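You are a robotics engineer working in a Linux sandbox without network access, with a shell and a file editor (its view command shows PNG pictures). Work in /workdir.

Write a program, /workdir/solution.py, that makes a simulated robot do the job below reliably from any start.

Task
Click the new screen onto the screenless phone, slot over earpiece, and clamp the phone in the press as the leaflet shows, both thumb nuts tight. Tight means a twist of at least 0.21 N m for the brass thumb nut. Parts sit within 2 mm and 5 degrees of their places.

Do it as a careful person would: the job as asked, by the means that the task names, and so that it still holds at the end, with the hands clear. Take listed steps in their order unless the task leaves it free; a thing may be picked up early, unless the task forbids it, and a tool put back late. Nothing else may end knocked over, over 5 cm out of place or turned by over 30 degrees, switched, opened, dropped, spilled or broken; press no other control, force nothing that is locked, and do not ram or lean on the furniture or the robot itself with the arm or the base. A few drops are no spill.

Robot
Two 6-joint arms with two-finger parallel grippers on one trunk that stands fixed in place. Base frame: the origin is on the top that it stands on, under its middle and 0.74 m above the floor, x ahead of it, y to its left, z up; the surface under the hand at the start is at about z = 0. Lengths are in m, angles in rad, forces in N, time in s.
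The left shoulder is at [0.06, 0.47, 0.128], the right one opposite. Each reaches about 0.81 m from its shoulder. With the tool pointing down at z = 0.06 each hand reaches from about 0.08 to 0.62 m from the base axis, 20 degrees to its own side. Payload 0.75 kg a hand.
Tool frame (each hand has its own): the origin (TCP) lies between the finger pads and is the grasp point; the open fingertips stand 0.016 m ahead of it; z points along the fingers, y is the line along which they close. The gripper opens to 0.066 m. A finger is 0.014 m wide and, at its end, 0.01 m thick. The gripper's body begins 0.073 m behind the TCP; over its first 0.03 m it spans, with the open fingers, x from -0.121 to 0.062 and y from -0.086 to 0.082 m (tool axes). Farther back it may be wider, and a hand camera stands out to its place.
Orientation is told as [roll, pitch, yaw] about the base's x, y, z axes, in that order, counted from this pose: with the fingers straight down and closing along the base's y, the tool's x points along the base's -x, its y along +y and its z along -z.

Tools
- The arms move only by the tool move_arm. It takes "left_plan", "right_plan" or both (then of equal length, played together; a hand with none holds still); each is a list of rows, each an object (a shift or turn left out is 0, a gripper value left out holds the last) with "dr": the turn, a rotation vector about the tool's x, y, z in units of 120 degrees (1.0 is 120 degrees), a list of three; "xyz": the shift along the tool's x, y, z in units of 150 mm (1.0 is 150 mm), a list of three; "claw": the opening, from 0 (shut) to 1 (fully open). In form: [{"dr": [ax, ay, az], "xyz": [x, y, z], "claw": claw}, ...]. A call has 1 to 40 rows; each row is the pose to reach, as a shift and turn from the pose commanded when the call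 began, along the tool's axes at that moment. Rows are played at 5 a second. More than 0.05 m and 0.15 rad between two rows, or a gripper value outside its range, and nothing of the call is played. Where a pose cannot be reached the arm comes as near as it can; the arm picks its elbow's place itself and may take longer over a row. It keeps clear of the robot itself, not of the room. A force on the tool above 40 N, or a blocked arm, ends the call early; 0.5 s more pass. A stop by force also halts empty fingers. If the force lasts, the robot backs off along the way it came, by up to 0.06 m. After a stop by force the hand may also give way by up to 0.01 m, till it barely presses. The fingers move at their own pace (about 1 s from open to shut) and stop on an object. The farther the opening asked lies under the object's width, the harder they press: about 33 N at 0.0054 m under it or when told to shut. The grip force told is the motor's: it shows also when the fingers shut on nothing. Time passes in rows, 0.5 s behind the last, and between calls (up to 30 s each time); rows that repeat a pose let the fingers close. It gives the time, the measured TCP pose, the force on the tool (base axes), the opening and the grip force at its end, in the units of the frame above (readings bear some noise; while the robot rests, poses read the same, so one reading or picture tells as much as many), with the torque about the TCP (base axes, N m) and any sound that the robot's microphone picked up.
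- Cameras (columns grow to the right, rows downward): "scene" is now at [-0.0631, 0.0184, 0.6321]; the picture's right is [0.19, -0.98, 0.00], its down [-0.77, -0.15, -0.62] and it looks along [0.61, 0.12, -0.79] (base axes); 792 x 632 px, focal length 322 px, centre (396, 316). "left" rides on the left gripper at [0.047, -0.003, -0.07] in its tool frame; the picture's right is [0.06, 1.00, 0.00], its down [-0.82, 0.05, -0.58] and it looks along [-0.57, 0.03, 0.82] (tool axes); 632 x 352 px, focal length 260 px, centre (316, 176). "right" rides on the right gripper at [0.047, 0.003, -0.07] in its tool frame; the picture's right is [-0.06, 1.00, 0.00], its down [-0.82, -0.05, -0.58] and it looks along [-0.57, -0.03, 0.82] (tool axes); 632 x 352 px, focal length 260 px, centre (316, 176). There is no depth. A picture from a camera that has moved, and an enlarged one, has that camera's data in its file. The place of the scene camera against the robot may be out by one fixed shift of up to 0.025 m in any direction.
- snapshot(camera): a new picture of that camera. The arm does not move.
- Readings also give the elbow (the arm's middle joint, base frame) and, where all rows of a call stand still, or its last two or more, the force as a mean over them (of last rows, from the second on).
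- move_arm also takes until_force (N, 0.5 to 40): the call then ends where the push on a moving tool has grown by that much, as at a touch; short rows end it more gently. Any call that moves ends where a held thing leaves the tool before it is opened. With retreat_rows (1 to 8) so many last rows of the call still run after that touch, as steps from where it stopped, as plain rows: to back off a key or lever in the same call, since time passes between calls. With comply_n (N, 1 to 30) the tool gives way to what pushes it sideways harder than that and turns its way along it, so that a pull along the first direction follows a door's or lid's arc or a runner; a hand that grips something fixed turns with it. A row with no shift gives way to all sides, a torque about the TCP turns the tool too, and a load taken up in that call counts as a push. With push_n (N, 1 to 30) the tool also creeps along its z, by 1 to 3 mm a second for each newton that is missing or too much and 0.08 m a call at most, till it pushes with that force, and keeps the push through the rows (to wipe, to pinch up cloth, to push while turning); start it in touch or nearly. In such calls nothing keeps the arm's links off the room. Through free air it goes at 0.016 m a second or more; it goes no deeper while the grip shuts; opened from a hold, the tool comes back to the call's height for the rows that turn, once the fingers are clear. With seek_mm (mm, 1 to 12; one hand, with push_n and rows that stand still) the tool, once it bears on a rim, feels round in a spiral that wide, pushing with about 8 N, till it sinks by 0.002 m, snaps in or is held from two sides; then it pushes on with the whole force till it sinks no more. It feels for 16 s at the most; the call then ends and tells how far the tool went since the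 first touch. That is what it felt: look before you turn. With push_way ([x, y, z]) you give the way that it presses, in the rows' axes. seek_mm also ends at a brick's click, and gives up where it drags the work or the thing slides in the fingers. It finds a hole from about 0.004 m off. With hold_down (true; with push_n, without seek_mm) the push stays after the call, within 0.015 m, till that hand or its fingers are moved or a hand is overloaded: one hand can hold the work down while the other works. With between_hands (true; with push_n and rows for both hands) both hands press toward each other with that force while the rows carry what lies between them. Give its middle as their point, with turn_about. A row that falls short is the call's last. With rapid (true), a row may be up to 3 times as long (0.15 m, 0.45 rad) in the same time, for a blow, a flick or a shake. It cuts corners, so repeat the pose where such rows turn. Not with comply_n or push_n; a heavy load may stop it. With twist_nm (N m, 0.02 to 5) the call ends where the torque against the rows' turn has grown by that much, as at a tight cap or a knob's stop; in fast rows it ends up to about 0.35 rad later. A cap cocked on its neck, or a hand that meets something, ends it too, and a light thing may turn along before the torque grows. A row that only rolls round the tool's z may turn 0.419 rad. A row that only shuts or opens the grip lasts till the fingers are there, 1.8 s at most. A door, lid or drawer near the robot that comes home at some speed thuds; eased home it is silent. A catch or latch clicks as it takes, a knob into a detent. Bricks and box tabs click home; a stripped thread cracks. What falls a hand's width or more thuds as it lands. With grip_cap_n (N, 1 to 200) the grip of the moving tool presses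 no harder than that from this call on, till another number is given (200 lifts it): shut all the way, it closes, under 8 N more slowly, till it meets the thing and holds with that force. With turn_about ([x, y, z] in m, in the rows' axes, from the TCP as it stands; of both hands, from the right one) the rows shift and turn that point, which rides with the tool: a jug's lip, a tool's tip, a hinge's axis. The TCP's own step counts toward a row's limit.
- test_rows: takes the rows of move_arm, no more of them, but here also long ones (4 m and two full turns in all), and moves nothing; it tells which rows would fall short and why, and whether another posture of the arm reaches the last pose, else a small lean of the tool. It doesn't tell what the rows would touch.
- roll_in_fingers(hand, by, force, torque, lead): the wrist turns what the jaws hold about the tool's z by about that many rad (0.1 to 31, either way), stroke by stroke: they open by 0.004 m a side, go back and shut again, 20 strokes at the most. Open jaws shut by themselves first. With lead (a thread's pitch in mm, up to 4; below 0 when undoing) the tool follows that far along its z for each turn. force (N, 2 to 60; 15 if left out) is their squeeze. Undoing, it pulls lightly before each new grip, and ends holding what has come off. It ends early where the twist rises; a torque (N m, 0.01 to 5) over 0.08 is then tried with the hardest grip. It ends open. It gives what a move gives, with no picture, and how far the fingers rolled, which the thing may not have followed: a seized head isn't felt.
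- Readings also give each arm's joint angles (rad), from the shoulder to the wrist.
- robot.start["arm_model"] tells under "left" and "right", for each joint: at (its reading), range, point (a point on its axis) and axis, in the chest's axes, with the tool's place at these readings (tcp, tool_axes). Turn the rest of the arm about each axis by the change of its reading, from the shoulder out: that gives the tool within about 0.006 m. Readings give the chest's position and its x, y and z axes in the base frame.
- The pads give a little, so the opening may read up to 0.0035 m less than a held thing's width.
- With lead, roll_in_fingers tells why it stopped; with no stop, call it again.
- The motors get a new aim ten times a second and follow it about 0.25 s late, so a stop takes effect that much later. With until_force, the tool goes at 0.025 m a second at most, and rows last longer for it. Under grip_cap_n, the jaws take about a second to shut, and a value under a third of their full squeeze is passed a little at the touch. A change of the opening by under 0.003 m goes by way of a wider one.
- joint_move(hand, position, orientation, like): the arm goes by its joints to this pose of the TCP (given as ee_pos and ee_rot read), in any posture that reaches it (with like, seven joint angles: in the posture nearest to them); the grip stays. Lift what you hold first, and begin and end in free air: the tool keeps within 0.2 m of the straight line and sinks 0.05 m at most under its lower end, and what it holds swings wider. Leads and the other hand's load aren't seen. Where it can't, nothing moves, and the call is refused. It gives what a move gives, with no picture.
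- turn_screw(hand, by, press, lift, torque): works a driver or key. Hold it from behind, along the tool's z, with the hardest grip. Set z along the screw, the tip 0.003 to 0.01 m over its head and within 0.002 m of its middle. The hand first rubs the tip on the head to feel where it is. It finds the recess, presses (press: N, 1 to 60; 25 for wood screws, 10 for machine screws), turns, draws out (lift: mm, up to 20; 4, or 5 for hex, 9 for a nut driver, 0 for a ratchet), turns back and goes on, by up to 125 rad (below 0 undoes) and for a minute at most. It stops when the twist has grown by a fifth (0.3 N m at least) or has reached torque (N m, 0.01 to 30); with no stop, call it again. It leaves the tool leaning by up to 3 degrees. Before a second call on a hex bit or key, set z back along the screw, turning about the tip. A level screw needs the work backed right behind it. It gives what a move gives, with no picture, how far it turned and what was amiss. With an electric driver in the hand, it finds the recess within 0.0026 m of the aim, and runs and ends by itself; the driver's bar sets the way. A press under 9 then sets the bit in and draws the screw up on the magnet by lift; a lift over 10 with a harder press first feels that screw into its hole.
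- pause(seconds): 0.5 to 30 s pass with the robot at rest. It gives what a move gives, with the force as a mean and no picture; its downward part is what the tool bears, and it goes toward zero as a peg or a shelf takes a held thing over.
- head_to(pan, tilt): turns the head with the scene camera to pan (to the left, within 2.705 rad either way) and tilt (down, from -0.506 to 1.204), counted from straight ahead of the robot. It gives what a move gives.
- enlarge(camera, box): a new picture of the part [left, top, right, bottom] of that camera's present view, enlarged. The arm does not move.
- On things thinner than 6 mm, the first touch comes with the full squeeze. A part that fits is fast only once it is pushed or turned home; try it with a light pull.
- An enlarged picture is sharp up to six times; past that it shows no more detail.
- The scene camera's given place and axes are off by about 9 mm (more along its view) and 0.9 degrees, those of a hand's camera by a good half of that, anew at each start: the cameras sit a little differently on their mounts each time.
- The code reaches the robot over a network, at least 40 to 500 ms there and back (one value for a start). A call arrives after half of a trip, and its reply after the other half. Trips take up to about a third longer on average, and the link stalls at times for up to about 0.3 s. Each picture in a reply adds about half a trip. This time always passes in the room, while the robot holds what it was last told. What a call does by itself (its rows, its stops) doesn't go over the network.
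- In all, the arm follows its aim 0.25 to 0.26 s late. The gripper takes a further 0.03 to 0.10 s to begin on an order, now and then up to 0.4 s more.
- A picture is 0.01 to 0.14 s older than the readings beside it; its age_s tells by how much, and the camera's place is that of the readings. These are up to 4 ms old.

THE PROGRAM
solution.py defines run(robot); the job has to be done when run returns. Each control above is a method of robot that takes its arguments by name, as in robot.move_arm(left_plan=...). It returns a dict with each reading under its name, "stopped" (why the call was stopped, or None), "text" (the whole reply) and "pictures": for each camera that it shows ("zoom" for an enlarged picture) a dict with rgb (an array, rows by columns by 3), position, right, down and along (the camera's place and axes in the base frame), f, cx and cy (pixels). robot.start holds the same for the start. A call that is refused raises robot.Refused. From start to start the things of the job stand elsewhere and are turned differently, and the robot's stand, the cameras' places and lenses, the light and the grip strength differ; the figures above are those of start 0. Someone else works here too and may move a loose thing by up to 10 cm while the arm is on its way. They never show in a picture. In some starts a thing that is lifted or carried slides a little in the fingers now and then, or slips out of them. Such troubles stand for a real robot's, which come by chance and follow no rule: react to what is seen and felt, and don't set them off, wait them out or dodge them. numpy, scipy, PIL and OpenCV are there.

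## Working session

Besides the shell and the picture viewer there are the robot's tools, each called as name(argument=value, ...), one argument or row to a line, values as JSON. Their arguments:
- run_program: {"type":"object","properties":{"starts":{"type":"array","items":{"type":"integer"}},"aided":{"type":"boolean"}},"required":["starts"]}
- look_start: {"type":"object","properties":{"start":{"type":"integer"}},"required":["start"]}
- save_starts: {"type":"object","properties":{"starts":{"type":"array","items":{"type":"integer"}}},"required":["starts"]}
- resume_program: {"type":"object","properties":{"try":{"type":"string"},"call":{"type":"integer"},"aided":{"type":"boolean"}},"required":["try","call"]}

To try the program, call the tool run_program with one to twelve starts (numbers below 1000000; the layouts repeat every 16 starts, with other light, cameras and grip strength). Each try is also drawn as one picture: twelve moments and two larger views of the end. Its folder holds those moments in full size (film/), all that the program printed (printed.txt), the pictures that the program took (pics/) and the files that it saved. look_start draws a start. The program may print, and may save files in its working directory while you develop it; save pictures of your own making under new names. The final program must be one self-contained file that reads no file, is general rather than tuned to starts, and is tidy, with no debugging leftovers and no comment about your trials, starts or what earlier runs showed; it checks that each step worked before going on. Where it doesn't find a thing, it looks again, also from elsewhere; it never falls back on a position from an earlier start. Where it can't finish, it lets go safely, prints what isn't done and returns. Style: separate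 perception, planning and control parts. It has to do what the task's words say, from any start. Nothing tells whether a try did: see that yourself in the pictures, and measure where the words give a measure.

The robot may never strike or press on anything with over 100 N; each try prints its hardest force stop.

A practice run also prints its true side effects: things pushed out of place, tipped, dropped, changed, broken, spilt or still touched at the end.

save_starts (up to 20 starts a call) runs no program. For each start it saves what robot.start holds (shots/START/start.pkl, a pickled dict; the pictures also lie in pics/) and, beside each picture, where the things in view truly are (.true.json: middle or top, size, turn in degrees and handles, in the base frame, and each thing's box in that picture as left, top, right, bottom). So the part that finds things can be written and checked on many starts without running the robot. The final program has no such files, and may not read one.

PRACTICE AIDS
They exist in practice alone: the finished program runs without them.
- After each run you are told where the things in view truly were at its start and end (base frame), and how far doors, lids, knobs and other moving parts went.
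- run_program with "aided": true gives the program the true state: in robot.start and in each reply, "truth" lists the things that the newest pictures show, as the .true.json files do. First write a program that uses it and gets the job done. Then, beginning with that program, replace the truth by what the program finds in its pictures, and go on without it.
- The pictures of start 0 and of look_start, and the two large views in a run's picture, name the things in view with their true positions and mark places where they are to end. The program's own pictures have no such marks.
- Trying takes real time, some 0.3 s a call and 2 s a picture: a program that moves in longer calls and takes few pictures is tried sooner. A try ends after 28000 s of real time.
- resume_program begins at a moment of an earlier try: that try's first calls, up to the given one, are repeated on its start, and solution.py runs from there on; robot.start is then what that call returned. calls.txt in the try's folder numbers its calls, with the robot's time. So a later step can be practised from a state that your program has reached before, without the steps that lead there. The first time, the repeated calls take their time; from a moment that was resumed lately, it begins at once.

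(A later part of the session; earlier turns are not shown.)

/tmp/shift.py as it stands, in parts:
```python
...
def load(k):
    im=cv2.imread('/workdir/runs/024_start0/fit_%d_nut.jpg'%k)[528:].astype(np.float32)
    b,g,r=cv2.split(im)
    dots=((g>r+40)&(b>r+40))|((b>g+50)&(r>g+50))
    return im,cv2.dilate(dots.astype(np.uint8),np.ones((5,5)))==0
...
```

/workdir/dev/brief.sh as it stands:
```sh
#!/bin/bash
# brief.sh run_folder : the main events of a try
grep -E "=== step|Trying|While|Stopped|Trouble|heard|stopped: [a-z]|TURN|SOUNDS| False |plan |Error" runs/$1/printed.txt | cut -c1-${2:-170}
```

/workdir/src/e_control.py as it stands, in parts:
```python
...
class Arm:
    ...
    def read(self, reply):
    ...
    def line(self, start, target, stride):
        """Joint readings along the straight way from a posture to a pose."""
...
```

View /workdir/start0/pics/000_scene.png

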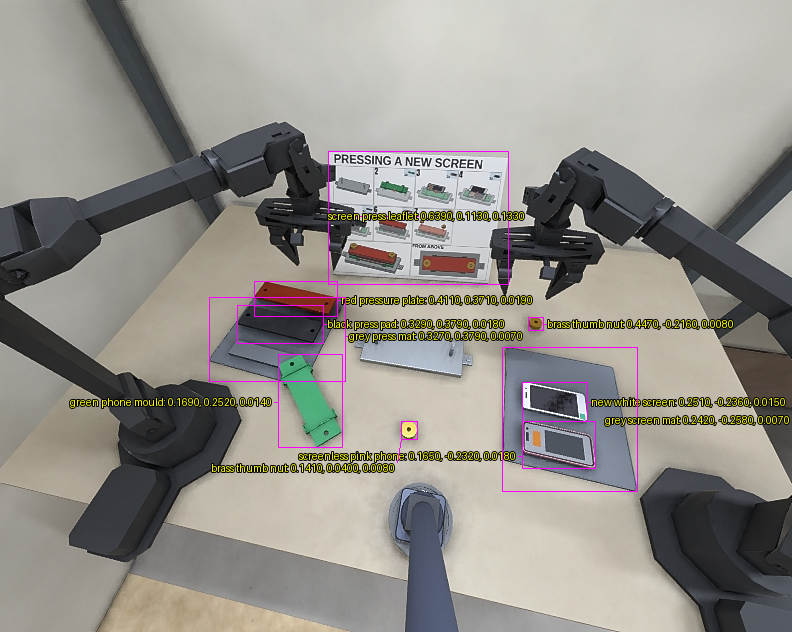

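```bash
cd /workdir && for s in 1 2 3 4; do echo "##### $s"; dev/brief.sh 029_start$s 190 | grep -v TURN; done
```

```text
##### 1
[  0    1s] === step 0 look at the bench
[ 13   70s] === step 1 put the mould on the studs
[ 13   71s] plan mould (np.float64(0.62), 'left', 'grasp', '(4.0 0.0 18.3 | 0.0 0.0 0.0)', 'goal', '(320.8 9.9 14.0 | 0.0 0.0 -89.9)')
[ 40  200s] === step 2 lay the phone in the mould
[ 40  200s] plan phone (np.float64(1.14), 'right', 'grasp', '(-2.6 0.0 18.0 | 0.0 -5.0 180.0)', 'goal', '(320.9 9.3 22.0 | 0.0 0.0 -90.0)')
[ 49  231s]     move_arm stopped: stopped in row 6 (right hand): the held thing left the tool; the commanded pose is now the measured one ['stopped in row 6 (right hand): the held thing left
Trying again: the right arm was stopped in row 6 (right hand): the held thing left the tool; the commanded pose is now the measured one.
[ 54  255s] plan phone (np.float64(1.62), 'right', 'grasp', '(0.2 -0.0 19.0 | 0.0 -15.0 180.0)', 'goal', '(320.9 9.3 22.0 | 0.0 0.0 -90.0)')
Trying again: the phone does not go in.
[112  460s]     move_arm stopped: stopped in row 11 (right hand): the held thing left the tool; the commanded pose is now the measured one ['heard: thud', 'stopped in row 11 (right hand): th
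While putting the phone back: the right arm was stopped in row 11 (right hand): the held thing left the tool; the commanded pose is now the measured one
[117  476s] plan phone (np.float64(1.07), 'right', 'grasp', '(-2.6 0.0 18.0 | 0.0 -5.0 180.0)', 'goal', '(320.8 9.1 22.0 | 0.0 0.0 -90.1)')
[170  667s] === step 3 lay the screen on the phone
[170  667s] plan screen (np.float64(1.16), 'right', 'grasp', '(-2.6 0.0 15.2 | 0.0 -5.0 180.0)', 'goal', '(320.7 8.9 29.5 | 0.0 0.0 -90.1)')
[177  698s]     move_arm stopped: stopped in row 16 (right hand): the held thing left the tool; the commanded pose is now the measured one ['heard: thud', 'stopped in row 16 (right hand): th
Trying again: the right arm was stopped in row 16 (right hand): the held thing left the tool; the commanded pose is now the measured one.
[182  730s] plan screen (np.float64(1.38), 'right', 'grasp', '(-2.6 0.0 15.2 | 0.0 -5.0 180.0)', 'goal', '(320.7 8.9 29.5 | 0.0 0.0 -90.1)')
[210  856s] === step 4 click the screen on
[217  892s]     move_arm stopped: None ['heard: snap']
[220  899s] === step 5 lay the pad on
[220  899s] plan pad (np.float64(0.75), 'left', 'grasp', '(4.0 0.0 18.3 | 0.0 0.0 0.0)', 'goal', '(320.8 9.9 29.5 | 0.0 0.0 -89.9)')
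[249 1004s] === step 6 lay the plate on
[249 1004s] plan plate (np.float64(0.8), 'left', 'grasp', '(4.0 0.0 18.8 | 0.0 0.0 0.0)', 'goal', '(320.8 9.9 37.5 | 0.0 0.0 -89.9)')
[271 1077s] === step 7 run the nuts down
[271 1077s] plan nut (np.float64(2.05), 'right', 'grasp', '(-6.7 0.0 24.0 | 0.0 -25.0 0.0)', 'goal', '(320.6 93.9 55.3 | 0.0 0.0 60.1)')
[271 1078s] plan nut (np.float64(0.03), 'right', 'grasp', '(0.0 0.0 21.8 | 0.0 0.0 0.0)', 'goal', '(321.0 -74.1 55.3 | 0.0 0.0 60.1)')
[271 1078s] plan nut (np.float64(0.03), 'right', 'grasp', '(0.0 0.0 21.8 | 0.0 0.0 0.0)', 'goal', '(321.0 -74.1 55.3 | 0.0 0.0 60.1)')
[271 1078s] plan nut (np.float64(2.04), 'right', 'grasp', '(-6.7 0.0 24.0 | 0.0 -25.0 0.0)', 'goal', '(320.6 93.9 55.3 | 0.0 0.0 60.1)')
[271 1078s] plan nut (np.float64(0.03), 'right', 'grasp', '(0.0 0.0 21.8 | 0.0 0.0 0.0)', 'goal', '(321.0 -74.1 55.3 | 0.0 0.0 60.1)')
[281 1116s]     move_arm stopped: stopped in row 8 (right hand): the held thing left the tool; the commanded pose is now the measured one ['stopped in row 8 (right hand): the held thing left
Trying again: the right arm was stopped in row 8 (right hand): the held thing left the tool; the commanded pose is now the measured one.
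[286 1141s] plan nut (np.float64(0.08), 'right', 'grasp', '(0.0 0.0 21.8 | 0.0 0.0 0.0)', 'goal', '(321.0 -74.1 55.3 | 0.0 0.0 60.1)')
[364 1419s] plan nut (np.float64(2.04), 'right', 'grasp', '(-6.7 0.0 24.0 | 0.0 -25.0 0.0)', 'goal', '(320.6 93.9 55.3 | 0.0 0.0 60.1)')
[461 1740s] === step 8 tighten the nuts
SOUNDS ['thud', 'thud', 'snap'] calls 722 real 2422
##### 2
[  0    1s] === step 0 look at the bench
[ 16  118s] === step 1 put the mould on the studs
[ 16  118s] plan mould (np.float64(0.33), 'right', 'grasp', '(4.0 0.0 18.3 | 0.0 0.0 0.0)', 'goal', '(266.5 -85.6 14.0 | 0.0 0.0 89.9)')
[ 40  236s] === step 2 lay the phone in the mould
[ 40  236s] plan phone (np.float64(0.56), 'right', 'grasp', '(-4.0 0.0 17.3 | 0.0 0.0 180.0)', 'goal', '(266.7 -84.9 22.0 | 0.0 0.0 -89.7)')
[ 60  341s] === step 3 lay the screen on the phone
[ 60  341s] plan screen (np.float64(0.57), 'right', 'grasp', '(-4.0 0.0 14.5 | 0.0 0.0 180.0)', 'goal', '(266.7 -84.9 29.5 | 0.0 0.0 -89.6)')
[ 82  425s] === step 4 click the screen on
[ 87  440s]     move_arm stopped: None ['heard: snap']
[ 90  446s] === step 5 lay the pad on
[ 90  446s] plan pad (np.float64(2.13), 'left', 'grasp', '(-1.6 0.0 20.4 | 0.0 -20.0 0.0)', 'goal', '(266.5 -85.6 29.5 | 0.0 0.0 -90.1)')
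[115  533s] === step 6 lay the plate on
[115  533s] plan plate (np.float64(2.16), 'left', 'grasp', '(-1.6 0.0 20.9 | 0.0 -20.0 0.0)', 'goal', '(266.5 -85.6 37.5 | 0.0 0.0 -90.1)')
[122  563s]     move_arm stopped: stopped in row 13 (left hand): the held thing left the tool; the commanded pose is now the measured one ['stopped in row 13 (left hand): the held thing left
Trying again: the left arm was stopped in row 13 (left hand): the held thing left the tool; the commanded pose is now the measured one.
[127  590s] plan plate (np.float64(2.72), 'left', 'grasp', '(-1.6 0.0 20.9 | 0.0 -20.0 0.0)', 'goal', '(266.5 -85.6 37.5 | 0.0 0.0 -90.1)')
[160  736s] === step 7 run the nuts down
[160  736s] plan nut (np.float64(0.06), 'right', 'grasp', '(0.0 0.0 21.8 | 0.0 0.0 0.0)', 'goal', '(266.6 -1.6 55.3 | 0.0 0.0 59.9)')
[160  736s] plan nut (np.float64(0.26), 'right', 'grasp', '(0.0 0.0 21.8 | 0.0 0.0 0.0)', 'goal', '(266.4 -169.6 55.3 | 0.0 0.0 59.9)')
[160  736s] plan nut (np.float64(0.05), 'right', 'grasp', '(0.0 0.0 21.8 | 0.0 0.0 0.0)', 'goal', '(266.4 -169.6 55.3 | 0.0 0.0 59.9)')
[160  736s] plan nut (np.float64(0.27), 'right', 'grasp', '(0.0 0.0 21.8 | 0.0 0.0 0.0)', 'goal', '(266.6 -1.6 55.3 | 0.0 0.0 59.9)')
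[160  737s] plan nut (np.float64(0.06), 'right', 'grasp', '(0.0 0.0 21.8 | 0.0 0.0 0.0)', 'goal', '(266.6 -1.6 55.3 | 0.0 0.0 59.9)')
[286 1166s] plan nut (np.float64(0.26), 'right', 'grasp', '(0.0 0.0 21.8 | 0.0 0.0 0.0)', 'goal', '(266.4 -169.6 55.3 | 0.0 0.0 59.9)')
[383 1517s] === step 8 tighten the nuts
SOUNDS ['snap'] calls 636 real 2171
##### 3
[  0    1s] === step 0 look at the bench
[ 13  108s] === step 1 put the mould on the studs
[ 13  108s] plan mould (np.float64(0.35), 'left', 'grasp', '(4.0 0.0 18.3 | 0.0 0.0 0.0)', 'goal', '(320.1 162.3 14.0 | 0.0 0.0 -90.6)')
[ 34  210s] === step 2 lay the phone in the mould
[ 34  210s] plan phone (np.float64(2.57), 'left', 'grasp', '(-3.1 0.0 19.5 | 0.0 -25.0 0.0)', 'goal', '(319.9 162.0 22.0 | 0.0 0.0 -90.4)')
[ 62  319s] === step 3 lay the screen on the phone
[ 62  319s] plan screen (np.float64(5.2), 'left', 'grasp', '(-4.4 0.0 16.8 | 0.0 -30.0 0.0)', 'goal', '(319.6 162.4 29.5 | 0.0 0.0 -90.6)')
[ 90  429s] === step 4 click the screen on
[ 98  445s]     move_arm stopped: None ['heard: snap']
[101  454s] === step 5 lay the pad on
[101  454s] plan pad (np.float64(0.66), 'left', 'grasp', '(4.0 0.0 18.3 | 0.0 0.0 0.0)', 'goal', '(320.1 162.3 29.5 | 0.0 0.0 -90.6)')
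[108  472s]     move_arm stopped: stopped in row 16 (left hand): the held thing left the tool; the commanded pose is now the measured one ['stopped in row 16 (left hand): the held thing left
Trying again: the left arm was stopped in row 16 (left hand): the held thing left the tool; the commanded pose is now the measured one.
[113  503s] plan pad (np.float64(5.01), 'left', 'grasp', '(4.0 0.0 18.3 | 0.0 0.0 0.0)', 'goal', '(320.1 162.3 29.5 | 0.0 0.0 -90.6)')
[152  622s] === step 6 lay the plate on
[152  622s] plan plate (np.float64(2.67), 'left', 'grasp', '(4.0 0.0 18.8 | 0.0 0.0 0.0)', 'goal', '(320.1 162.3 37.5 | 0.0 0.0 -90.6)')
[176  713s] === step 7 run the nuts down
[176  713s] plan nut (np.float64(0.06), 'left', 'grasp', '(0.0 0.0 21.8 | 0.0 0.0 0.0)', 'goal', '(321.0 246.3 55.3 | 0.0 0.0 -45.6)')
[176  713s] plan nut (np.float64(1.74), 'right', 'grasp', '(-5.4 0.0 23.9 | 0.0 -20.0 0.0)', 'goal', '(319.2 78.3 55.3 | 0.0 0.0 59.4)')
[176  713s] plan nut (np.float64(0.06), 'left', 'grasp', '(0.0 0.0 21.8 | 0.0 0.0 0.0)', 'goal', '(319.2 78.3 55.3 | 0.0 0.0 -60.6)')
[176  713s] plan nut None
[176  714s] plan nut (np.float64(0.06), 'left', 'grasp', '(0.0 0.0 21.8 | 0.0 0.0 0.0)', 'goal', '(321.0 246.3 55.3 | 0.0 0.0 -45.6)')
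[199  828s] nut nut False {} hand moved (0.00 0.00 0.00 | 0.00 0.00 0.00) err (-0.01 2.32 0.53 | 0.31 -0.20 -4.09)
    _say('=== step', k, name); step(); _save(job, k + 1)
    raise Trouble(complaint)
<run_path>.Trouble: a nut is not on its stud
SOUNDS ['snap'] calls 202 real 840
##### 4
[  0    1s] === step 0 look at the bench
[ 13   84s] === step 1 put the mould on the studs
[ 13   84s] plan mould (np.float64(0.66), 'left', 'grasp', '(4.0 0.0 18.3 | 0.0 0.0 0.0)', 'goal', '(327.6 163.0 14.0 | 0.0 0.0 -89.6)')
[ 38  182s] === step 2 lay the phone in the mould
[ 38  183s] plan phone (np.float64(3.67), 'left', 'grasp', '(-19.4 0.0 19.6 | 0.0 -30.0 0.0)', 'goal', '(328.0 163.2 22.0 | 0.0 0.0 -89.5)')
[ 66  310s] === step 3 lay the screen on the phone
[ 66  310s] plan screen (np.float64(2.71), 'left', 'grasp', '(-4.4 0.0 16.8 | 0.0 -30.0 0.0)', 'goal', '(328.4 163.2 29.5 | 0.0 0.0 -89.5)')
[ 79  381s]     move_arm stopped: stopped in row 5 (left hand): the held thing left the tool; the commanded pose is now the measured one ['stopped in row 5 (left hand): the held thing left t
Trying again: the left arm was stopped in row 5 (left hand): the held thing left the tool; the commanded pose is now the measured one.
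[ 91  461s] plan screen (np.float64(1.6), 'left', 'grasp', '(2.6 0.0 17.0 | 0.0 -5.0 0.0)', 'goal', '(328.4 163.2 29.5 | 0.0 0.0 -89.5)')
[ 93  468s] part screen False {'wide': True} hand moved (0.00 0.00 0.00 | 0.00 0.00 0.00) err (3.94 2.40 0.99 | 2.50 -1.96 -4.69)
Trying again: the screen is not where it was.
[105  534s] plan screen (np.float64(1.63), 'left', 'grasp', '(-11.0 0.0 16.3 | 0.0 0.0 0.0)', 'goal', '(328.4 163.2 29.5 | 0.0 0.0 -89.5)')
[107  544s] part screen False {'wide': True} hand moved (0.00 0.00 0.00 | 0.00 0.00 0.00) err (3.79 1.65 1.84 | 2.74 -1.93 -4.45)
Trying again: the screen is not where it was.
[119  616s] plan screen (np.float64(2.18), 'left', 'grasp', '(-13.8 0.0 17.6 | 0.0 -10.0 0.0)', 'goal', '(328.4 163.2 29.5 | 0.0 0.0 -89.5)')
[121  626s] part screen False {'wide': True} hand moved (0.00 0.00 0.00 | 0.00 0.00 0.00) err (3.64 2.84 0.21 | 2.07 -2.03 -4.95)
Trying again: the screen is not where it was.
[133  696s] plan screen (np.float64(2.1), 'left', 'grasp', '(5.4 0.0 16.3 | 0.0 5.0 0.0)', 'goal', '(328.4 163.2 29.5 | 0.0 0.0 -89.5)')
[135  717s] part screen False {'wide': True} hand moved (0.00 0.00 0.00 | 0.00 0.00 0.00) err (3.79 1.54 2.53 | 2.98 -1.84 -4.09)
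Trying again: the screen is not where it was.
[147  817s] plan screen (np.float64(2.2), 'left', 'grasp', '(-26.0 0.0 16.3 | 0.0 0.0 0.0)', 'goal', '(328.4 163.2 29.5 | 0.0 0.0 -89.5)')
[149  836s] part screen False {'wide': True} hand moved (0.00 0.00 0.00 | 0.00 0.00 0.00) err (3.67 1.51 1.83 | 2.65 -1.99 -4.52)
Trying again: the screen is not where it was.
[161  910s] plan screen (np.float64(2.29), 'left', 'grasp', '(-8.3 0.0 16.2 | 0.0 10.0 0.0)', 'goal', '(328.4 163.2 29.5 | 0.0 0.0 -89.5)')
[163  922s] part screen False {'wide': True} hand moved (0.00 0.00 0.00 | 0.00 0.00 0.00) err (3.54 1.04 3.34 | 3.11 -1.83 -3.84)
Trying again: the screen is not where it was.
    _say('=== step', k, name); step(); _save(job, k + 1)
    raise Trouble('the %s does not come to its place' % part.name)
<run_path>.Trouble: the screen does not come to its place
SOUNDS [] calls 167 real 929
```

```bash
cd /workdir && ls runs/029_start4 runs/029_start4/film | head -60; cat runs/029_start4/calls.txt | head -30; cat dev/base.py dev/util.py dev/mont.py
```

```text
runs/029_start4:
calls.txt
film
film.png
fit_005_find.jpg
fit_006_find.jpg
fit_007_find.jpg
fit_008_find.jpg
fit_009_find.jpg
fit_010_find.jpg
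fit_011_find.jpg
fit_013_align.jpg
fit_015_part.jpg
fit_017_part.jpg
fit_022_stack.jpg
fit_030_stack.jpg
fit_033_stack.jpg
fit_038_stack.jpg
fit_040_part.jpg
fit_042_part.jpg
fit_048_stack.jpg
fit_053_stack.jpg
fit_059_stack.jpg
fit_062_stack.jpg
fit_066_stack.jpg
fit_068_part.jpg
fit_070_part.jpg
fit_078_stack.jpg
fit_091_find.jpg
fit_093_part.jpg
fit_105_find.jpg
fit_107_part.jpg
fit_119_find.jpg
fit_121_part.jpg
fit_133_find.jpg
fit_135_part.jpg
fit_147_find.jpg
fit_149_part.jpg
fit_161_find.jpg
fit_163_part.jpg
log.pkl
pics
printed.txt
solution.py
state_1.pkl
state_2.pkl
state_3.pkl

runs/029_start4/film:
00_0s.png
01_11s.png
02_42s.png
03_61s.png
04_79s.png
05_106s.png
06_130s.png
07_161s.png
08_191s.png
09_216s.png
10_262s.png
1 2.6 s joint_move
2 5.4 s joint_move
3 5.5 s snapshot
4 6.2 s enlarge
5 7.7 s enlarge
6 9.7 s enlarge
7 11.4 s enlarge
8 15.4 s enlarge
9 17.9 s enlarge
10 19.3 s enlarge
11 20.2 s enlarge
12 25.5 s move_arm
13 25.6 s snapshot
14 35.6 s move_arm
15 35.7 s snapshot
16 38.1 s move_arm
17 38.2 s snapshot
18 40.0 s move_arm
19 41.5 s move_arm
20 50.2 s move_arm
21 50.3 s snapshot
22 50.5 s enlarge
23 54.4 s move_arm
24 55.6 s move_arm
25 56.9 s move_arm
26 58.1 s move_arm
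27 59.4 s move_arm
28 60.6 s move_arm
29 60.8 s snapshot
30 60.9 s enlarge
import numpy as np, pickle, time
from scipy.spatial.transform import Rotation as Rot
R0=np.diag([-1.,1,-1])
def rpy2R(r): return Rot.from_euler('xyz',r).as_matrix()@R0
def R2rpy(R): return Rot.from_matrix(R@R0).as_euler('xyz')
def proj(pic,P):
    d=np.atleast_2d(P)-pic['position']
    z=d@pic['along']
    return np.c_[pic['cx']+pic['f']*(d@pic['right'])/z, pic['cy']+pic['f']*(d@pic['down'])/z]
def zoom(robot,cam,pic,P,k):
    u,v=proj(pic,P)[0]; H,W=pic['rgb'].shape[:2]
    w,h=W/k,H/k
    l=int(np.clip(u-w/2,0,W-w)); t=int(np.clip(v-h/2,0,H-h))
    return robot.enlarge(camera=cam,box=[l,t,int(l+w),int(t+h)])['pictures']['zoom']
import sys; sys.path.insert(0,'/workdir/dev')
import numpy as np, cv2, json, glob, os, pickle
from mont import mont
def load(path):
    path=path.replace('.png','')
    d=json.load(open(path+'.json')); d={k:(np.array(v) if isinstance(v,list) else v) for k,v in d.items()}
    d['rgb']=cv2.imread(path+'.png')[:,:,::-1].copy(); d['name']=path.split('/')[-3][:3]+'/'+os.path.basename(path)
    return d
def pic(run,n):
    return load(glob.glob(f'/workdir/runs/{run:03d}_*/pics/{n:03d}_*.png')[0])
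def srcs(*names):
    return ''.join(open(n).read() for n in names)
def campose(p):
    T=np.eye(4); R=np.c_[p['right'],p['down'],p['along']]; U,_,V=np.linalg.svd(R); T[:3,:3]=U@V; T[:3,3]=p['position']; return T
def draw(view,sights,scale=1,crop=None):
    im=np.clip(view.rgb[:,:,::-1],0,255).astype(np.uint8).copy()
    if scale!=1: im=cv2.resize(im,None,fx=scale,fy=scale,interpolation=cv2.INTER_CUBIC)
    for s in sights:
        if s.view is not view: continue
        good=(s.trust>0)&(np.abs(s.misses())<np.maximum(0.9,0.35*s.per_mm))
        for p,g in zip(s.pixels,good):
            q=(p+0.5)*scale-0.5
            cv2.circle(im,(int(q[0]*16),int(q[1]*16)),16,(255,255,0) if g else (255,0,255),-1,cv2.LINE_AA,4)
    return im
import sys,cv2,numpy as np,glob,os
def mont(files,out,cols=2,w=632):
    ims=[]
    for f in files:
        im=cv2.imread(f) if isinstance(f,str) else f
        s=w/im.shape[1]; im=cv2.resize(im,None,fx=s,fy=s,interpolation=cv2.INTER_AREA)[:,:w]
        if isinstance(f,str): cv2.putText(im,os.path.basename(f)[:-4],(5,18),0,0.55,(0,255,255),2)
        ims.append(im)
    rows=[]
    for i in range(0,len(ims),cols):
        r=ims[i:i+cols]; h=max(x.shape[0] for x in r)
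        o=np.zeros((h,w*cols,3),np.uint8)
        for j,x in enumerate(r): o[:x.shape[0],j*w:j*w+x.shape[1]]=x
        rows.append(o)
    cv2.imwrite(out,np.vstack(rows))
if __name__=='__main__':
    d,a,b=sys.argv[1],int(sys.argv[2]),int(sys.argv[3])
    fs=sorted(glob.glob(d+'/pics/*.png'))[a:b]
    mont(fs,sys.argv[4] if len(sys.argv)>4 else '/tmp/a.png',int(sys.argv[5]) if len(sys.argv)>5 else 2,int(sys.argv[6]) if len(sys.argv)>6 else 632)
```

```bash
cd /workdir && for s in 1 2 3 4; do echo "##### $s"; grep -B2 -A3 "move_arm stopped: stopped" runs/029_start$s/printed.txt | cut -c1-230 | grep -v "Trying\|While"; grep " find " runs/029_start$s/printed.txt | tail -n +8 | cut -c1-150; done
```

```text
##### 1
[ 47  225s]     r go 5 rows; at (265.9 -261.1 29.8 | 0.3 -5.2 86.7) lag [ 0.5  3.   0.2 -0.8 -5.7  4.5] F [1.4, 1.1, 0.0] Tz 0.01 gap 65.9
[ 48  227s]     r grip/pick 1 rows; at (265.8 -260.3 30.2 | 0.3 -5.3 86.7) lag [ 2.4  2.9 -1.4 -0.2 -4.9  6.2] F [0.7, 0.8, 0.0] Tz 0.01 gap 58.4
[ 49  231s]     move_arm stopped: stopped in row 6 (right hand): the held thing left the tool; the commanded pose is now the measured one ['stopped in row 6 (right hand): the held thing left the tool; the commanded pose is now the
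[ 50  233s]     r grip/back_out 1 rows; at (272.3 -254.6 102.0 | -0.1 -5.0 86.3) lag [ -2.3 -11.2  -2.1  -5.3  -7.6   7. ] F [2.2, 1.6, -0.6] Tz -0.01 gap 66.1
[ 51  238s]     r travel 22 rows; at (299.1 -472.0 222.3 | 0.7 -1.0 -0.1) lag [-19.1 -14.2   3.6  12.1  -5.9 -17.2] F [0.8, 0.3, 0.5] Tz 0.01 gap 66.1
--
[111  455s]        part moved (0.04 -0.05 -0.02 | 0.06 -0.06 0.10) in press (-1.8 0.3 28.1 | 0.2 -0.0 179.8) in hand (-5.1 -0.1 -18.5 | -0.3 -14.8 -179.9)
[112  460s]     move_arm stopped: stopped in row 11 (right hand): the held thing left the tool; the commanded pose is now the measured one ['heard: thud', 'stopped in row 11 (right hand): the held thing left the tool; the commande
[113  461s]     r grip/back_out 1 rows; at (313.1 -155.1 139.0 | -0.5 -15.2 88.7) lag [ -1.7 -11.4 -13.5   5.7   4.4  -2.7] F [-2.5, -2.2, -0.2] Tz -0.04 gap 66.1
[114  465s]     r travel 20 rows; at (301.2 -468.2 222.0 | 1.1 -0.5 -0.3) lag [-8.5 -2.5 -4.6 18.5 -2.3 -3.3] F [0.0, 0.5, -1.7] Tz 0.02 gap 66.1
--
[175  688s]     r go 5 rows; at (349.4 -263.7 30.0 | 0.4 -5.2 86.8) lag [-0.2  3.6 -3.6  1.8  1.   1.9] F [-0.2, 0.3, -0.6] Tz -0.05 gap 65.7
[176  691s]     r grip/pick 1 rows; at (349.5 -263.7 30.3 | 0.3 -5.2 86.9) lag [ 0.5  2.8 -3.2  0.   0.2  1.8] F [-0.5, 0.4, 0.4] Tz -0.03 gap 55.1
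[177  698s]     move_arm stopped: stopped in row 16 (right hand): the held thing left the tool; the commanded pose is now the measured one ['heard: thud', 'stopped in row 16 (right hand): the held thing left the tool; the commande
[178  700s]     r grip/back_out 1 rows; at (392.9 -115.7 124.9 | 0.6 -4.3 86.0) lag [ -1.  -20.   -6.5   1.5  -2.    1.6] F [4.0, 4.0, -0.3] Tz 0.03 gap 66.1
[179  706s]     r travel 19 rows; at (298.9 -471.6 224.5 | 1.5 -1.5 0.0) lag [-31.5 -20.8   1.1  27.5  -5.5 -32.7] F [0.9, 0.5, -0.3] Tz 0.02 gap 66.1
--
[279 1113s]     r nudge 3 rows; at (74.0 -181.2 22.4 | 0.3 -0.2 89.9) lag [-1.5  1.5 -0.5 -0.4 -0.2 -1.2] F [0.6, -0.1, -0.6] Tz 0.06 gap 44.2
[280 1114s]     r grip/pick 1 rows; at (73.9 -181.2 22.4 | 0.3 -0.2 89.9) lag [-1.2  1.2 -0.5 -0.4 -0.2 -0.6] F [-0.3, 2.3, 1.1] Tz 0.03 gap 28.3
[281 1116s]     move_arm stopped: stopped in row 8 (right hand): the held thing left the tool; the commanded pose is now the measured one ['stopped in row 8 (right hand): the held thing left the tool; the commanded pose is now the
[282 1118s]     r grip/back_out 1 rows; at (126.6 -170.8 118.5 | 0.7 -0.0 80.7) lag [ -4.3 -15.9   3.5   9.1  -5.8  -7.1] F [0.6, 2.3, -0.7] Tz 0.02 gap 44.1
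[283 1122s]     r travel 17 rows; at (297.3 -473.8 218.3 | 1.4 0.1 -0.4) lag [-37.5  -7.6  11.8  23.8  -2.4 -30.9] F [-1.1, -1.0, 0.4] Tz 0.01 gap 44.1
[ 54  254s] find phone True (268.1 -261.7 12.6 | -0.4 0.1 -93.5) f.phone:1.00/222
[117  476s] find phone True (311.5 -147.0 17.6 | -0.2 3.1 -96.5) f.phone:0.97/222
[182  730s] find screen True (394.5 -115.9 9.0 | -12.7 1.5 -83.8) f.screen:0.99/156
[286 1141s] find nut True (74.9 -178.5 0.5 | -0.1 0.3 -0.0) f.nut:0.97/81
##### 2
[120  555s]     l go 5 rows; at (365.7 217.4 33.6 | -0.9 -20.1 -112.6) lag [-3.4 -0.2  1.1  4.4  0.7 -2.6] F [-0.7, 0.3, -0.5] Tz -0.03 gap 65.6
[121  558s]     l grip/pick 1 rows; at (366.1 217.2 33.6 | -0.7 -20.1 -112.7) lag [-3.2 -0.2  1.1  4.8 -1.6 -4.5] F [0.9, -0.1, 0.7] Tz 0.04 gap 53.6
[122  563s]     move_arm stopped: stopped in row 13 (left hand): the held thing left the tool; the commanded pose is now the measured one ['stopped in row 13 (left hand): the held thing left the tool; the commanded pose is now the
[123  565s]     l grip/back_out 1 rows; at (363.3 7.8 116.1 | -0.1 -17.8 -96.9) lag [  4.5 -25.3   0.6   4.9  -5.7   1.9] F [5.3, -6.1, 0.9] Tz -0.05 gap 65.5
[124  575s]     l travel 23 rows; at (295.8 472.2 224.8 | -2.1 -1.0 0.1) lag [-40.9 -25.3   4.9  37.4   4.5 -40.7] F [1.5, 0.6, 1.2] Tz 0.0 gap 65.5
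[127  590s] find plate True (387.6 128.2 5.9 | 16.4 -0.1 74.4) f.plate:1.00/152
##### 3
[106  466s]     l go 5 rows; at (394.8 440.9 33.0 | -0.5 0.5 -91.0) lag [ 0.2  4.  -3.9  1.8  7.4 -5.1] F [3.7, 0.3, -0.2] Tz 0.01 gap 66.1
[107  467s]     l grip/pick 1 rows; at (394.9 440.7 33.1 | -0.5 0.4 -91.1) lag [-0.4  4.1 -4.5  4.3  7.8 -9.2] F [0.6, -0.1, 0.1] Tz -0.02 gap 54.8
[108  472s]     move_arm stopped: stopped in row 16 (left hand): the held thing left the tool; the commanded pose is now the measured one ['stopped in row 16 (left hand): the held thing left the tool; the commanded pose is now the
[109  474s]     l grip/back_out 1 rows; at (366.5 168.8 102.8 | -1.7 0.7 -90.9) lag [ -0.4 -16.9  -9.6   4.3  14.6  -8.4] F [2.4, -2.0, 0.0] Tz -0.02 gap 65.8
[110  485s]     l travel 24 rows; at (298.6 471.0 228.3 | -1.4 -1.1 -0.3) lag [-24.8 -17.7 -13.3  24.4  12.2 -30.2] F [0.2, -1.9, -0.2] Tz -0.01 gap 65.8
[113  500s] find pad True (338.0 183.5 27.7 | -0.0 -0.5 69.0) f.pad:1.00/136
##### 4
[ 78  375s]        c.press:0.72/34 c.mould:0.79/8 c.phone:0.96/45 c.screen:0.69/111 f.press:0.92/246 f.mould:0.99/171 f.phone:1.00/222 f.screen:0.92/84
[ 78  375s]        part moved (0.23 -0.17 -0.16 | 0.77 0.06 -0.07) in press (-1.4 -47.4 78.5 | 0.6 0.3 -179.9) in hand (-4.1 0.1 -18.2 | 0.7 30.0 0.1)
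[ 79  381s]     move_arm stopped: stopped in row 5 (left hand): the held thing left the tool; the commanded pose is now the measured one ['stopped in row 5 (left hand): the held thing left the tool; the commanded pose is now the m
[ 80  383s]     l grip/back_out 1 rows; at (347.0 168.2 93.3 | 0.1 -30.0 -89.5) lag [ -1.1 -11.7 -12.   -1.6  -0.5  -3.1] F [-2.8, 1.7, 0.9] Tz 0.01 gap 65.7
[ 81  389s]     l travel 21 rows; at (302.9 469.7 223.6 | -0.4 -0.7 0.2) lag [ -4.5   1.5 -13.4   6.4  -0.2  -1.3] F [0.0, -0.3, -0.2] Tz -0.02 gap 65.7
[ 91  461s] find screen True (326.6 160.6 26.6 | 7.4 5.2 -85.6) f.screen:0.14/156
[105  534s] find screen True (326.6 160.6 26.6 | 7.4 5.2 -85.6) f.screen:0.15/156
[119  615s] find screen True (326.6 160.6 26.6 | 7.4 5.2 -85.6) f.screen:0.14/156
[133  695s] find screen True (326.6 160.6 26.7 | 7.4 5.3 -85.6) f.screen:0.17/156
[147  816s] find screen True (326.6 160.6 26.6 | 7.4 5.3 -85.6) f.screen:0.14/156
[161  908s] find screen True (326.6 160.6 26.6 | 7.4 5.3 -85.6) f.screen:0.11/156
```

```bash
cd /workdir && cat > /tmp/nud.py <<'E'
import pickle, numpy as np, sys
np.set_printoptions(precision=1, suppress=True, linewidth=220)
exec(open('src/a_head.py').read()); exec(open('src/b_shapes.py').read()); exec(open('src/c_vision.py').read()); exec(open('src/d_bench.py').read()); exec(open('src/e_control.py').read())
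import matplotlib
matplotlib.use('Agg')
E
python3 -c "import matplotlib" ; sed -n '/=== step 7/,/=== step 8/p' runs/029_start2/printed.txt | cut -c1-200 | sed -n 7,75p
```

```text
[161  747s]     l travel 28 rows; at (299.4 469.4 222.1 | -0.0 -0.1 -0.1) lag [ 1.5 -3.7 -4.1  0.6  5.7 -1.1] F [0.0, -0.2, 0.2] Tz 0.01 gap 60.6
[163  762s]     r travel 31 rows; at (43.2 -276.0 85.5 | 0.4 -0.3 89.6) lag [-6.6 -1.3 -9.3  5.1  5.1 -1.2] F [-0.9, -1.9, 0.0] Tz -0.02 gap 43.4
[164  765s] part nut True {'wide': True} hand moved (-3.09 1.26 -0.79 | 0.08 0.14 -0.01) err (-9.12 2.88 0.08 | 1.70 -0.43 -5.87)
[164  765s]        c.nut:0.98/78
[164  765s]        tip in part [ 1.33  1.26 69.49]
[165  769s]     r go 6 rows; at (43.5 -275.7 41.4 | 0.4 -0.1 89.5) lag [-8.   2.3 -8.5  5.4  3.2 -2.5] F [-0.6, 0.4, 0.0] Tz -0.01 gap 43.4
[166  773s] part nut True {'wide': False} hand moved (0.51 0.43 -0.32 | 0.11 -0.19 0.00) err (-8.10 3.87 -0.14 | 1.58 -0.63 -6.19)
[166  773s]        c.nut:0.94/78
[166  773s]        tip in part [-1.9  -0.01 24.84]
[167  775s]     r nudge 3 rows; at (43.7 -277.5 39.9 | 0.4 0.5 89.6) lag [-5.9  4.1 -1.6  3.9 -1.  -3.3] F [0.8, -1.3, -1.5] Tz 0.0 gap 43.4
[168  778s]     r go 6 rows; at (43.3 -275.1 24.3 | 0.3 -0.2 89.5) lag [-6.   2.7 -9.2  4.4  2.1 -0.3] F [0.1, 0.5, 0.1] Tz 0.0 gap 43.4
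[169  786s]     r nudge 3 rows; at (42.8 -277.1 23.5 | 0.7 0.7 89.6) lag [-4.4 -0.2 -2.9  7.4  2.1 -4.4] F [1.0, -0.9, -1.1] Tz -0.03 gap 43.4
[170  788s]     r grip/pick 1 rows; at (42.8 -276.6 23.7 | 0.6 0.6 89.5) lag [-3.2 -0.5 -3.7  4.8  0.7  0.8] F [0.1, -2.1, -0.7] Tz -0.01 gap 28.4
[171  799s]     r travel 23 rows; at (315.3 -1.6 101.9 | 0.5 0.3 59.1) lag [-6.3 -5.1 -1.8 -0.5  1.9 -0.9] F [-3.0, -4.1, -2.3] Tz -0.01 gap 28.4
[173  809s] stack nut True {} hand moved (-0.25 -0.58 0.73 | 0.24 -0.30 -0.09) err (-3.85 7.95 1.79 | 2.12 -0.89 -5.19)
[173  809s]        c.press:0.86/54 c.plate:0.73/33 c.nut:0.94/62 f.press:0.92/161 f.mould:1.00/65 f.phone:0.05/20 f.screen:0.90/20 f.pad:0.97/56 f.plate:0.98/134 f.nut:1.00/25
[173  809s]        part moved (0.25 0.09 -0.27 | -0.63 0.06 0.00) in press (82.9 -48.7 78.4 | -1.1 -0.5 -30.2) in hand (-1.2 -0.3 -23.0 | -1.1 -0.5 0.5)
[174  817s]     r go 7 rows; at (268.6 0.3 87.5 | 1.4 0.6 59.0) lag [-3.5  5.2 -7.5  5.5  2.4  3.1] F [-1.9, -2.9, -1.8] Tz -0.01 gap 28.4
[175  820s]     r nudge 3 rows; at (268.7 -0.2 89.5 | 1.7 0.8 58.7) lag [-2.8 -0.8 -5.4  3.1  5.7  0.9] F [-1.6, -3.2, -0.8] Tz 0.02 gap 28.4
[176  822s]     r nudge 3 rows; at (270.4 0.3 87.9 | 1.9 1.0 58.6) lag [-3.9  3.8 -7.7  0.2  2.6 -1.2] F [1.5, 1.1, -0.9] Tz 0.03 gap 28.4
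[177  832s]     r nudge 3 rows; at (270.5 1.0 92.0 | 2.2 1.0 58.4) lag [ -1.6   0.6 -14.7  -3.5   9.    1.8] F [-2.5, -4.6, -2.3] Tz 0.02 gap 28.4
[178  835s]     r nudge 3 rows; at (269.7 1.1 90.0 | 2.7 1.4 58.0) lag [-2.4 -0.2 -7.   3.1  1.2  2.4] F [-0.5, -1.9, -1.2] Tz -0.02 gap 28.4
[179  837s]     r nudge 3 rows; at (269.9 0.6 90.5 | 3.1 1.5 57.8) lag [-3.3 -0.6 -6.7  4.1  3.1 -0.8] F [-2.3, -3.7, -1.9] Tz -0.02 gap 28.4
[180  840s]     r nudge 3 rows; at (270.4 -0.0 88.8 | 3.5 1.9 57.5) lag [-4.2  1.  -4.9  3.8  2.6  0.2] F [-1.1, -3.0, -1.8] Tz -0.08 gap 28.4
[181  843s]     r nudge 3 rows; at (269.4 0.9 88.9 | 1.7 1.6 58.5) lag [-1.9  0.2 -1.9  0.2 -0.8  2.5] F [0.2, 0.1, -1.4] Tz -0.03 gap 28.4
[183  853s] stack nut True {} hand moved (-0.23 -0.73 0.43 | -0.07 0.00 0.23) err (-3.90 7.15 2.41 | 1.97 -0.98 -5.07)
[183  853s]        c.press:0.59/17 c.plate:1.00/18 c.nut:0.96/62 f.press:0.94/133 f.mould:0.96/66 f.phone:0.00/12 f.screen:1.00/20 f.pad:0.97/56 f.plate:1.00/117 f.nut:1.00/27
[183  853s]        part moved (-0.43 0.07 -1.10 | 0.32 0.16 0.00) in press (84.7 -1.8 64.5 | 0.8 1.2 -31.2) in hand (-1.6 -0.3 -24.1 | -0.8 -0.4 0.5)
[184  856s]     r nudge 3 rows; at (270.1 1.5 92.2 | 2.1 1.6 58.0) lag [ -1.6  -0.7 -11.5  -0.5   6.7   2.5] F [-2.4, -4.0, -1.7] Tz 0.01 gap 28.4
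[185  859s]     r nudge 3 rows; at (270.2 1.5 89.7 | 2.4 1.8 57.9) lag [-2.8  1.4 -5.   2.7 -1.1 -1.7] F [-0.5, 0.3, -1.2] Tz -0.03 gap 28.4
[186  862s]     r nudge 3 rows; at (270.2 0.0 88.3 | 2.7 2.2 57.5) lag [-3.3  0.4 -1.4  1.7  1.   3.1] F [0.2, 0.0, -1.2] Tz 0.0 gap 28.4
[187  864s]     r nudge 3 rows; at (270.2 0.7 88.7 | 3.1 2.1 57.2) lag [-2.3 -1.   0.3  1.9 -3.   0.3] F [-0.6, -1.1, -1.0] Tz 0.02 gap 28.4
[188  867s]     r nudge 3 rows; at (271.6 0.1 89.7 | 3.4 2.2 56.9) lag [-4.7  0.3 -3.7  0.9  0.9  0.3] F [0.3, 1.1, -0.4] Tz 0.04 gap 28.4
[189  870s]     r nudge 3 rows; at (269.8 0.9 89.6 | 1.5 1.9 58.0) lag [-3.1  0.  -0.6  1.6 -0.2 -0.4] F [-0.5, -2.4, -2.7] Tz -0.01 gap 28.4
[190  876s]     r nudge 3 rows; at (269.7 0.9 89.8 | 1.7 2.0 57.9) lag [-1.9  0.4 -4.5 -0.   2.1 -0.3] F [-1.5, -4.2, -2.1] Tz -0.02 gap 28.4
[192  883s] stack nut True {} hand moved (-0.15 -0.06 0.03 | -0.17 0.08 0.10) err (-4.01 7.13 2.43 | 1.81 -0.90 -4.94)
[192  883s]        c.press:1.00/17 c.plate:0.94/18 c.nut:0.94/63 f.press:0.97/137 f.mould:1.00/65 f.phone:0.00/19 f.screen:1.00/20 f.pad:0.97/56 f.plate:0.98/118 f.nut:0.95/28
[192  883s]        part moved (0.05 0.06 -0.06 | 0.23 -0.13 0.00) in press (85.0 -1.3 65.8 | 1.2 1.5 -31.7) in hand (-1.5 -0.2 -24.1 | -0.6 -0.5 0.5)
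[193  886s]     r nudge 3 rows; at (269.5 1.2 90.4 | 2.2 2.1 57.6) lag [-1.2 -1.2 -3.2  1.1 -0.1  1.3] F [-1.6, -2.4, -1.7] Tz 0.0 gap 28.4
[194  888s]     r nudge 3 rows; at (270.1 0.4 90.4 | 2.2 2.3 57.4) lag [-1.5  1.  -5.5 -0.1  4.9  1.2] F [-1.9, -2.6, -1.7] Tz -0.04 gap 28.4
[195  890s]     r nudge 3 rows; at (269.7 0.7 90.3 | 2.3 2.2 57.1) lag [-0.4 -3.6  2.1 -2.3 -3.1  4.1] F [-0.8, -2.4, -1.4] Tz 0.02 gap 28.4
[196  893s]     r nudge 3 rows; at (269.5 1.6 90.3 | 2.6 2.1 56.7) lag [-0.3 -1.1 -2.3  0.9 -1.4  4.2] F [0.4, 1.8, -1.0] Tz 0.01 gap 28.4
[197  895s]     r nudge 3 rows; at (269.5 0.8 88.7 | 2.5 2.3 56.5) lag [-0.2  0.6 -0.8 -1.2 -1.8  2.7] F [0.5, 1.3, -0.3] Tz 0.01 gap 28.4
[198  896s]     r nudge 3 rows; at (269.5 0.6 91.1 | 2.4 2.5 56.1) lag [ 0.1  0.9 -9.6 -0.9  9.9  5.2] F [-2.9, -4.3, -3.2] Tz 0.0 gap 28.4
[199  898s]     r nudge 3 rows; at (269.9 -0.0 87.1 | 2.5 3.0 56.0) lag [-2.7  3.3  1.7  1.7 -1.2 -0.2] F [-0.8, -2.3, -2.0] Tz 0.0 gap 28.4
[201  907s] stack nut True {} hand moved (0.05 -0.21 0.17 | -0.07 0.10 0.01) err (-3.71 6.96 2.73 | 1.74 -0.84 -4.90)
[201  907s]        c.press:0.95/20 c.plate:1.00/17 c.nut:0.94/63 f.press:0.98/135 f.mould:0.99/65 f.phone:0.00/19 f.screen:1.00/20 f.pad:0.97/56 f.plate:0.98/116 f.nut:0.98/28
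[201  907s]        part moved (0.04 0.01 -0.06 | 0.07 -0.05 0.00) in press (83.7 -1.0 62.9 | 1.9 2.4 -33.5) in hand (-1.5 -0.2 -24.2 | -0.5 -0.6 0.5)
[202  910s]     r nudge 3 rows; at (270.0 1.2 88.3 | 2.9 2.7 55.7) lag [-0.4  3.4 -2.9 -0.9 -2.4  4.2] F [2.5, 5.5, -0.3] Tz 0.03 gap 28.4
[203  912s]     r nudge 3 rows; at (270.4 0.8 88.8 | 2.9 2.7 55.3) lag [-1.   2.8 -3.6  0.3 -0.   3.5] F [2.0, 1.1, -0.4] Tz -0.01 gap 28.4
[204  915s]     r nudge 3 rows; at (270.2 1.1 89.6 | 3.1 2.7 55.3) lag [-1.1 -0.4 -2.2  0.3 -1.9 -1.2] F [2.1, 2.8, -0.8] Tz -0.01 gap 28.4
[205  920s]     r nudge 3 rows; at (268.9 0.3 89.4 | 1.1 2.8 56.4) lag [-0.9  0.7 -1.  -0.5  3.5  0.1] F [-0.4, -0.5, -0.6] Tz 0.0 gap 28.4
[206  922s]     r nudge 3 rows; at (269.2 0.6 90.1 | 1.2 2.6 56.4) lag [-0.8 -1.6  0.3 -1.2  0.  -1. ] F [-1.1, -1.8, -1.7] Tz -0.03 gap 28.4
[207  924s]     r nudge 3 rows; at (269.2 0.8 90.4 | 1.2 2.6 56.4) lag [ 0.2  0.5 -2.  -3.   1.4  0.3] F [-0.3, -1.5, -0.9] Tz 0.03 gap 28.4
[208  926s]     r nudge 3 rows; at (269.8 0.7 88.6 | 1.4 3.0 56.5) lag [-2.3  4.3 -5.   0.4  4.2 -4.4] F [1.0, 1.4, -0.6] Tz 0.03 gap 28.4
[210  938s] stack nut True {} hand moved (-0.12 0.06 0.13 | -0.09 -0.00 0.08) err (-3.95 7.09 2.55 | 1.64 -0.87 -4.81)
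[210  938s]        c.press:1.00/19 c.plate:1.00/17 c.nut:0.94/63 f.press:0.98/135 f.mould:0.96/66 f.phone:0.00/15 f.screen:1.00/20 f.pad:0.97/56 f.plate:0.98/119 f.nut:1.00/28
[210  938s]        part moved (0.04 -0.01 -0.03 | -0.11 -0.20 0.00) in press (84.5 -1.2 64.3 | 0.7 2.2 -33.0) in hand (-1.4 -0.2 -24.2 | -0.6 -0.8 0.5)
[211  941s]     r sink 5 rows; at (269.4 0.2 81.4 | 1.4 3.8 56.5) lag [-0.3 -4.4 -0.8  1.1  1.7 -1.5] F [-2.9, -3.6, -1.8] Tz -0.01 gap 28.4
[213  956s] stack nut True {} hand moved (-0.18 0.08 0.06 | -0.03 0.06 -0.12) err (-4.13 7.17 2.58 | 1.63 -0.80 -4.93)
[213  956s]        c.press:0.90/21 c.plate:1.00/18 c.nut:0.96/63 f.press:0.98/130 f.mould:0.96/66 f.phone:0.00/8 f.screen:1.00/20 f.pad:0.98/56 f.plate:1.00/109 f.nut:0.98/28
[213  956s]        part moved (-0.05 -0.01 0.01 | 0.07 0.12 0.00) in press (83.7 -0.6 57.3 | 0.8 3.2 -32.8) in hand (-1.5 -0.2 -24.2 | -0.5 -0.6 0.5)
[214  959s]     r grip/let_go 1 rows; at (269.6 0.6 81.6 | 1.4 3.9 56.4) lag [-0.6 -2.8 -4.6  1.5  4.7  1.3] F [0.5, -0.2, -0.2] Tz 0.0 gap 35.5
[215  960s]     r go 5 rows; at (271.8 0.4 114.8 | 1.4 4.1 56.3) lag [-3.8  6.4 -4.9 -0.6  1.3 -0.9] F [-1.5, -2.6, -3.1] Tz 0.0 gap 35.5
[217  971s] stack nut True {'wide': False} hand moved (-0.00 -0.30 0.36 | 0.00 -0.02 -0.09) err (-4.13 7.02 2.77 | 1.69 -0.85 -4.86)
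[217  971s]        c.press:0.92/44 c.plate:1.00/27 c.nut:0.93/77 f.press:0.98/138 f.mould:0.96/66 f.screen:1.00/20 f.pad:0.97/56 f.plate:1.00/118 f.nut:0.96/73
[217  971s]        part moved (-0.12 0.19 -0.63 | -0.45 -2.17 -0.00) in press (83.6 -0.4 54.7 | 0.3 1.0 -32.9) in hand (-0.3 1.4 -60.0 | -1.0 -3.0 0.8)
[218  974s]     r travel 5 rows; at (268.4 -1.1 96.2 | -0.0 -0.1 65.8) lag [-2.8  4.4 -4.6 -0.  -0.9  2.7] F [-0.7, -1.1, -1.3] Tz 0.03 gap 40.5
[220  984s] nut nut True {} hand moved (0.45 0.69 -0.48 | 0.67 -0.03 0.22) err (-4.60 7.58 1.63 | 2.47 -0.67 -4.99)Traceback (most recent call last):
  File "<string>", line 1, in <module>
    import matplotlib
ModuleNotFoundError: No module named 'matplotlib'
```

```bash
cd /workdir && cat > /tmp/nud.py <<'E'
import pickle, numpy as np, sys, cv2
np.set_printoptions(precision=1, suppress=True, linewidth=220)
rows=[]
for s in (1,2,3,4):
    log=pickle.load(open(f'runs/029_start{s}/log.pkl','rb'))
    last={}
    for side,call,fn,aims,q,bias,F in log:
        if side in last and len(aims)==3 and last[side][1]>=call-3:
            _,_,_,a0,q0,b0,_=last[side]
            push,rest=aims[-2],aims[-1]
            fr=push-rest
            if np.abs(fr).max()>1e-6 and np.abs(q-q0).max()<0.03:
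                rows.append((s,side,call,push-q0,rest-q0,fr,q-q0,a0[-1]-q0))
        last[side]=(side,call,fn,aims,q,bias,F)
print(len(rows))
W=480;H=330
im=np.full((H*2,W*3,3),255,np.uint8)
cols={(1,'left'):(0,0,255),(1,'right'):(0,140,255),(2,'left'):(0,160,0),(2,'right'):(160,160,0),(3,'left'):(255,0,0),(3,'right'):(255,0,255),(4,'left'):(0,0,0),(4,'right'):(128,128,128)}
for j in range(6):
    ox,oy=(j%3)*W+W//2,(j//3)*H+H//2
    sx=6 if j in(1,2) else 12
    cv2.line(im,(ox-W//2+5,oy),(ox+W//2-5,oy),(200,200,200));cv2.line(im,(ox,oy-H//2+5),(ox,oy+H//2-5),(200,200,200))
    for t in range(-40,41,5):
        if abs(t*sx)<W//2: cv2.putText(im,str(t),(ox+t*sx-6,oy+H//2-8),0,0.35,(0,0,0))
    for t in (-10,-5,5,10): cv2.putText(im,str(t),(ox+2,oy-t*12),0,0.35,(0,0,0))
    for s,side,call,push,rest,fr,d,prev in rows:
        c=cols[s,side]
        cv2.circle(im,(int(ox+push[j]*1e3*sx),int(oy-d[j]*1e3*12)),2 if fr[j]!=0 else 1,c,-1)
cv2.imwrite('/tmp/a.png',im)
E
python3 /tmp/nud.py
```

```text
315
```

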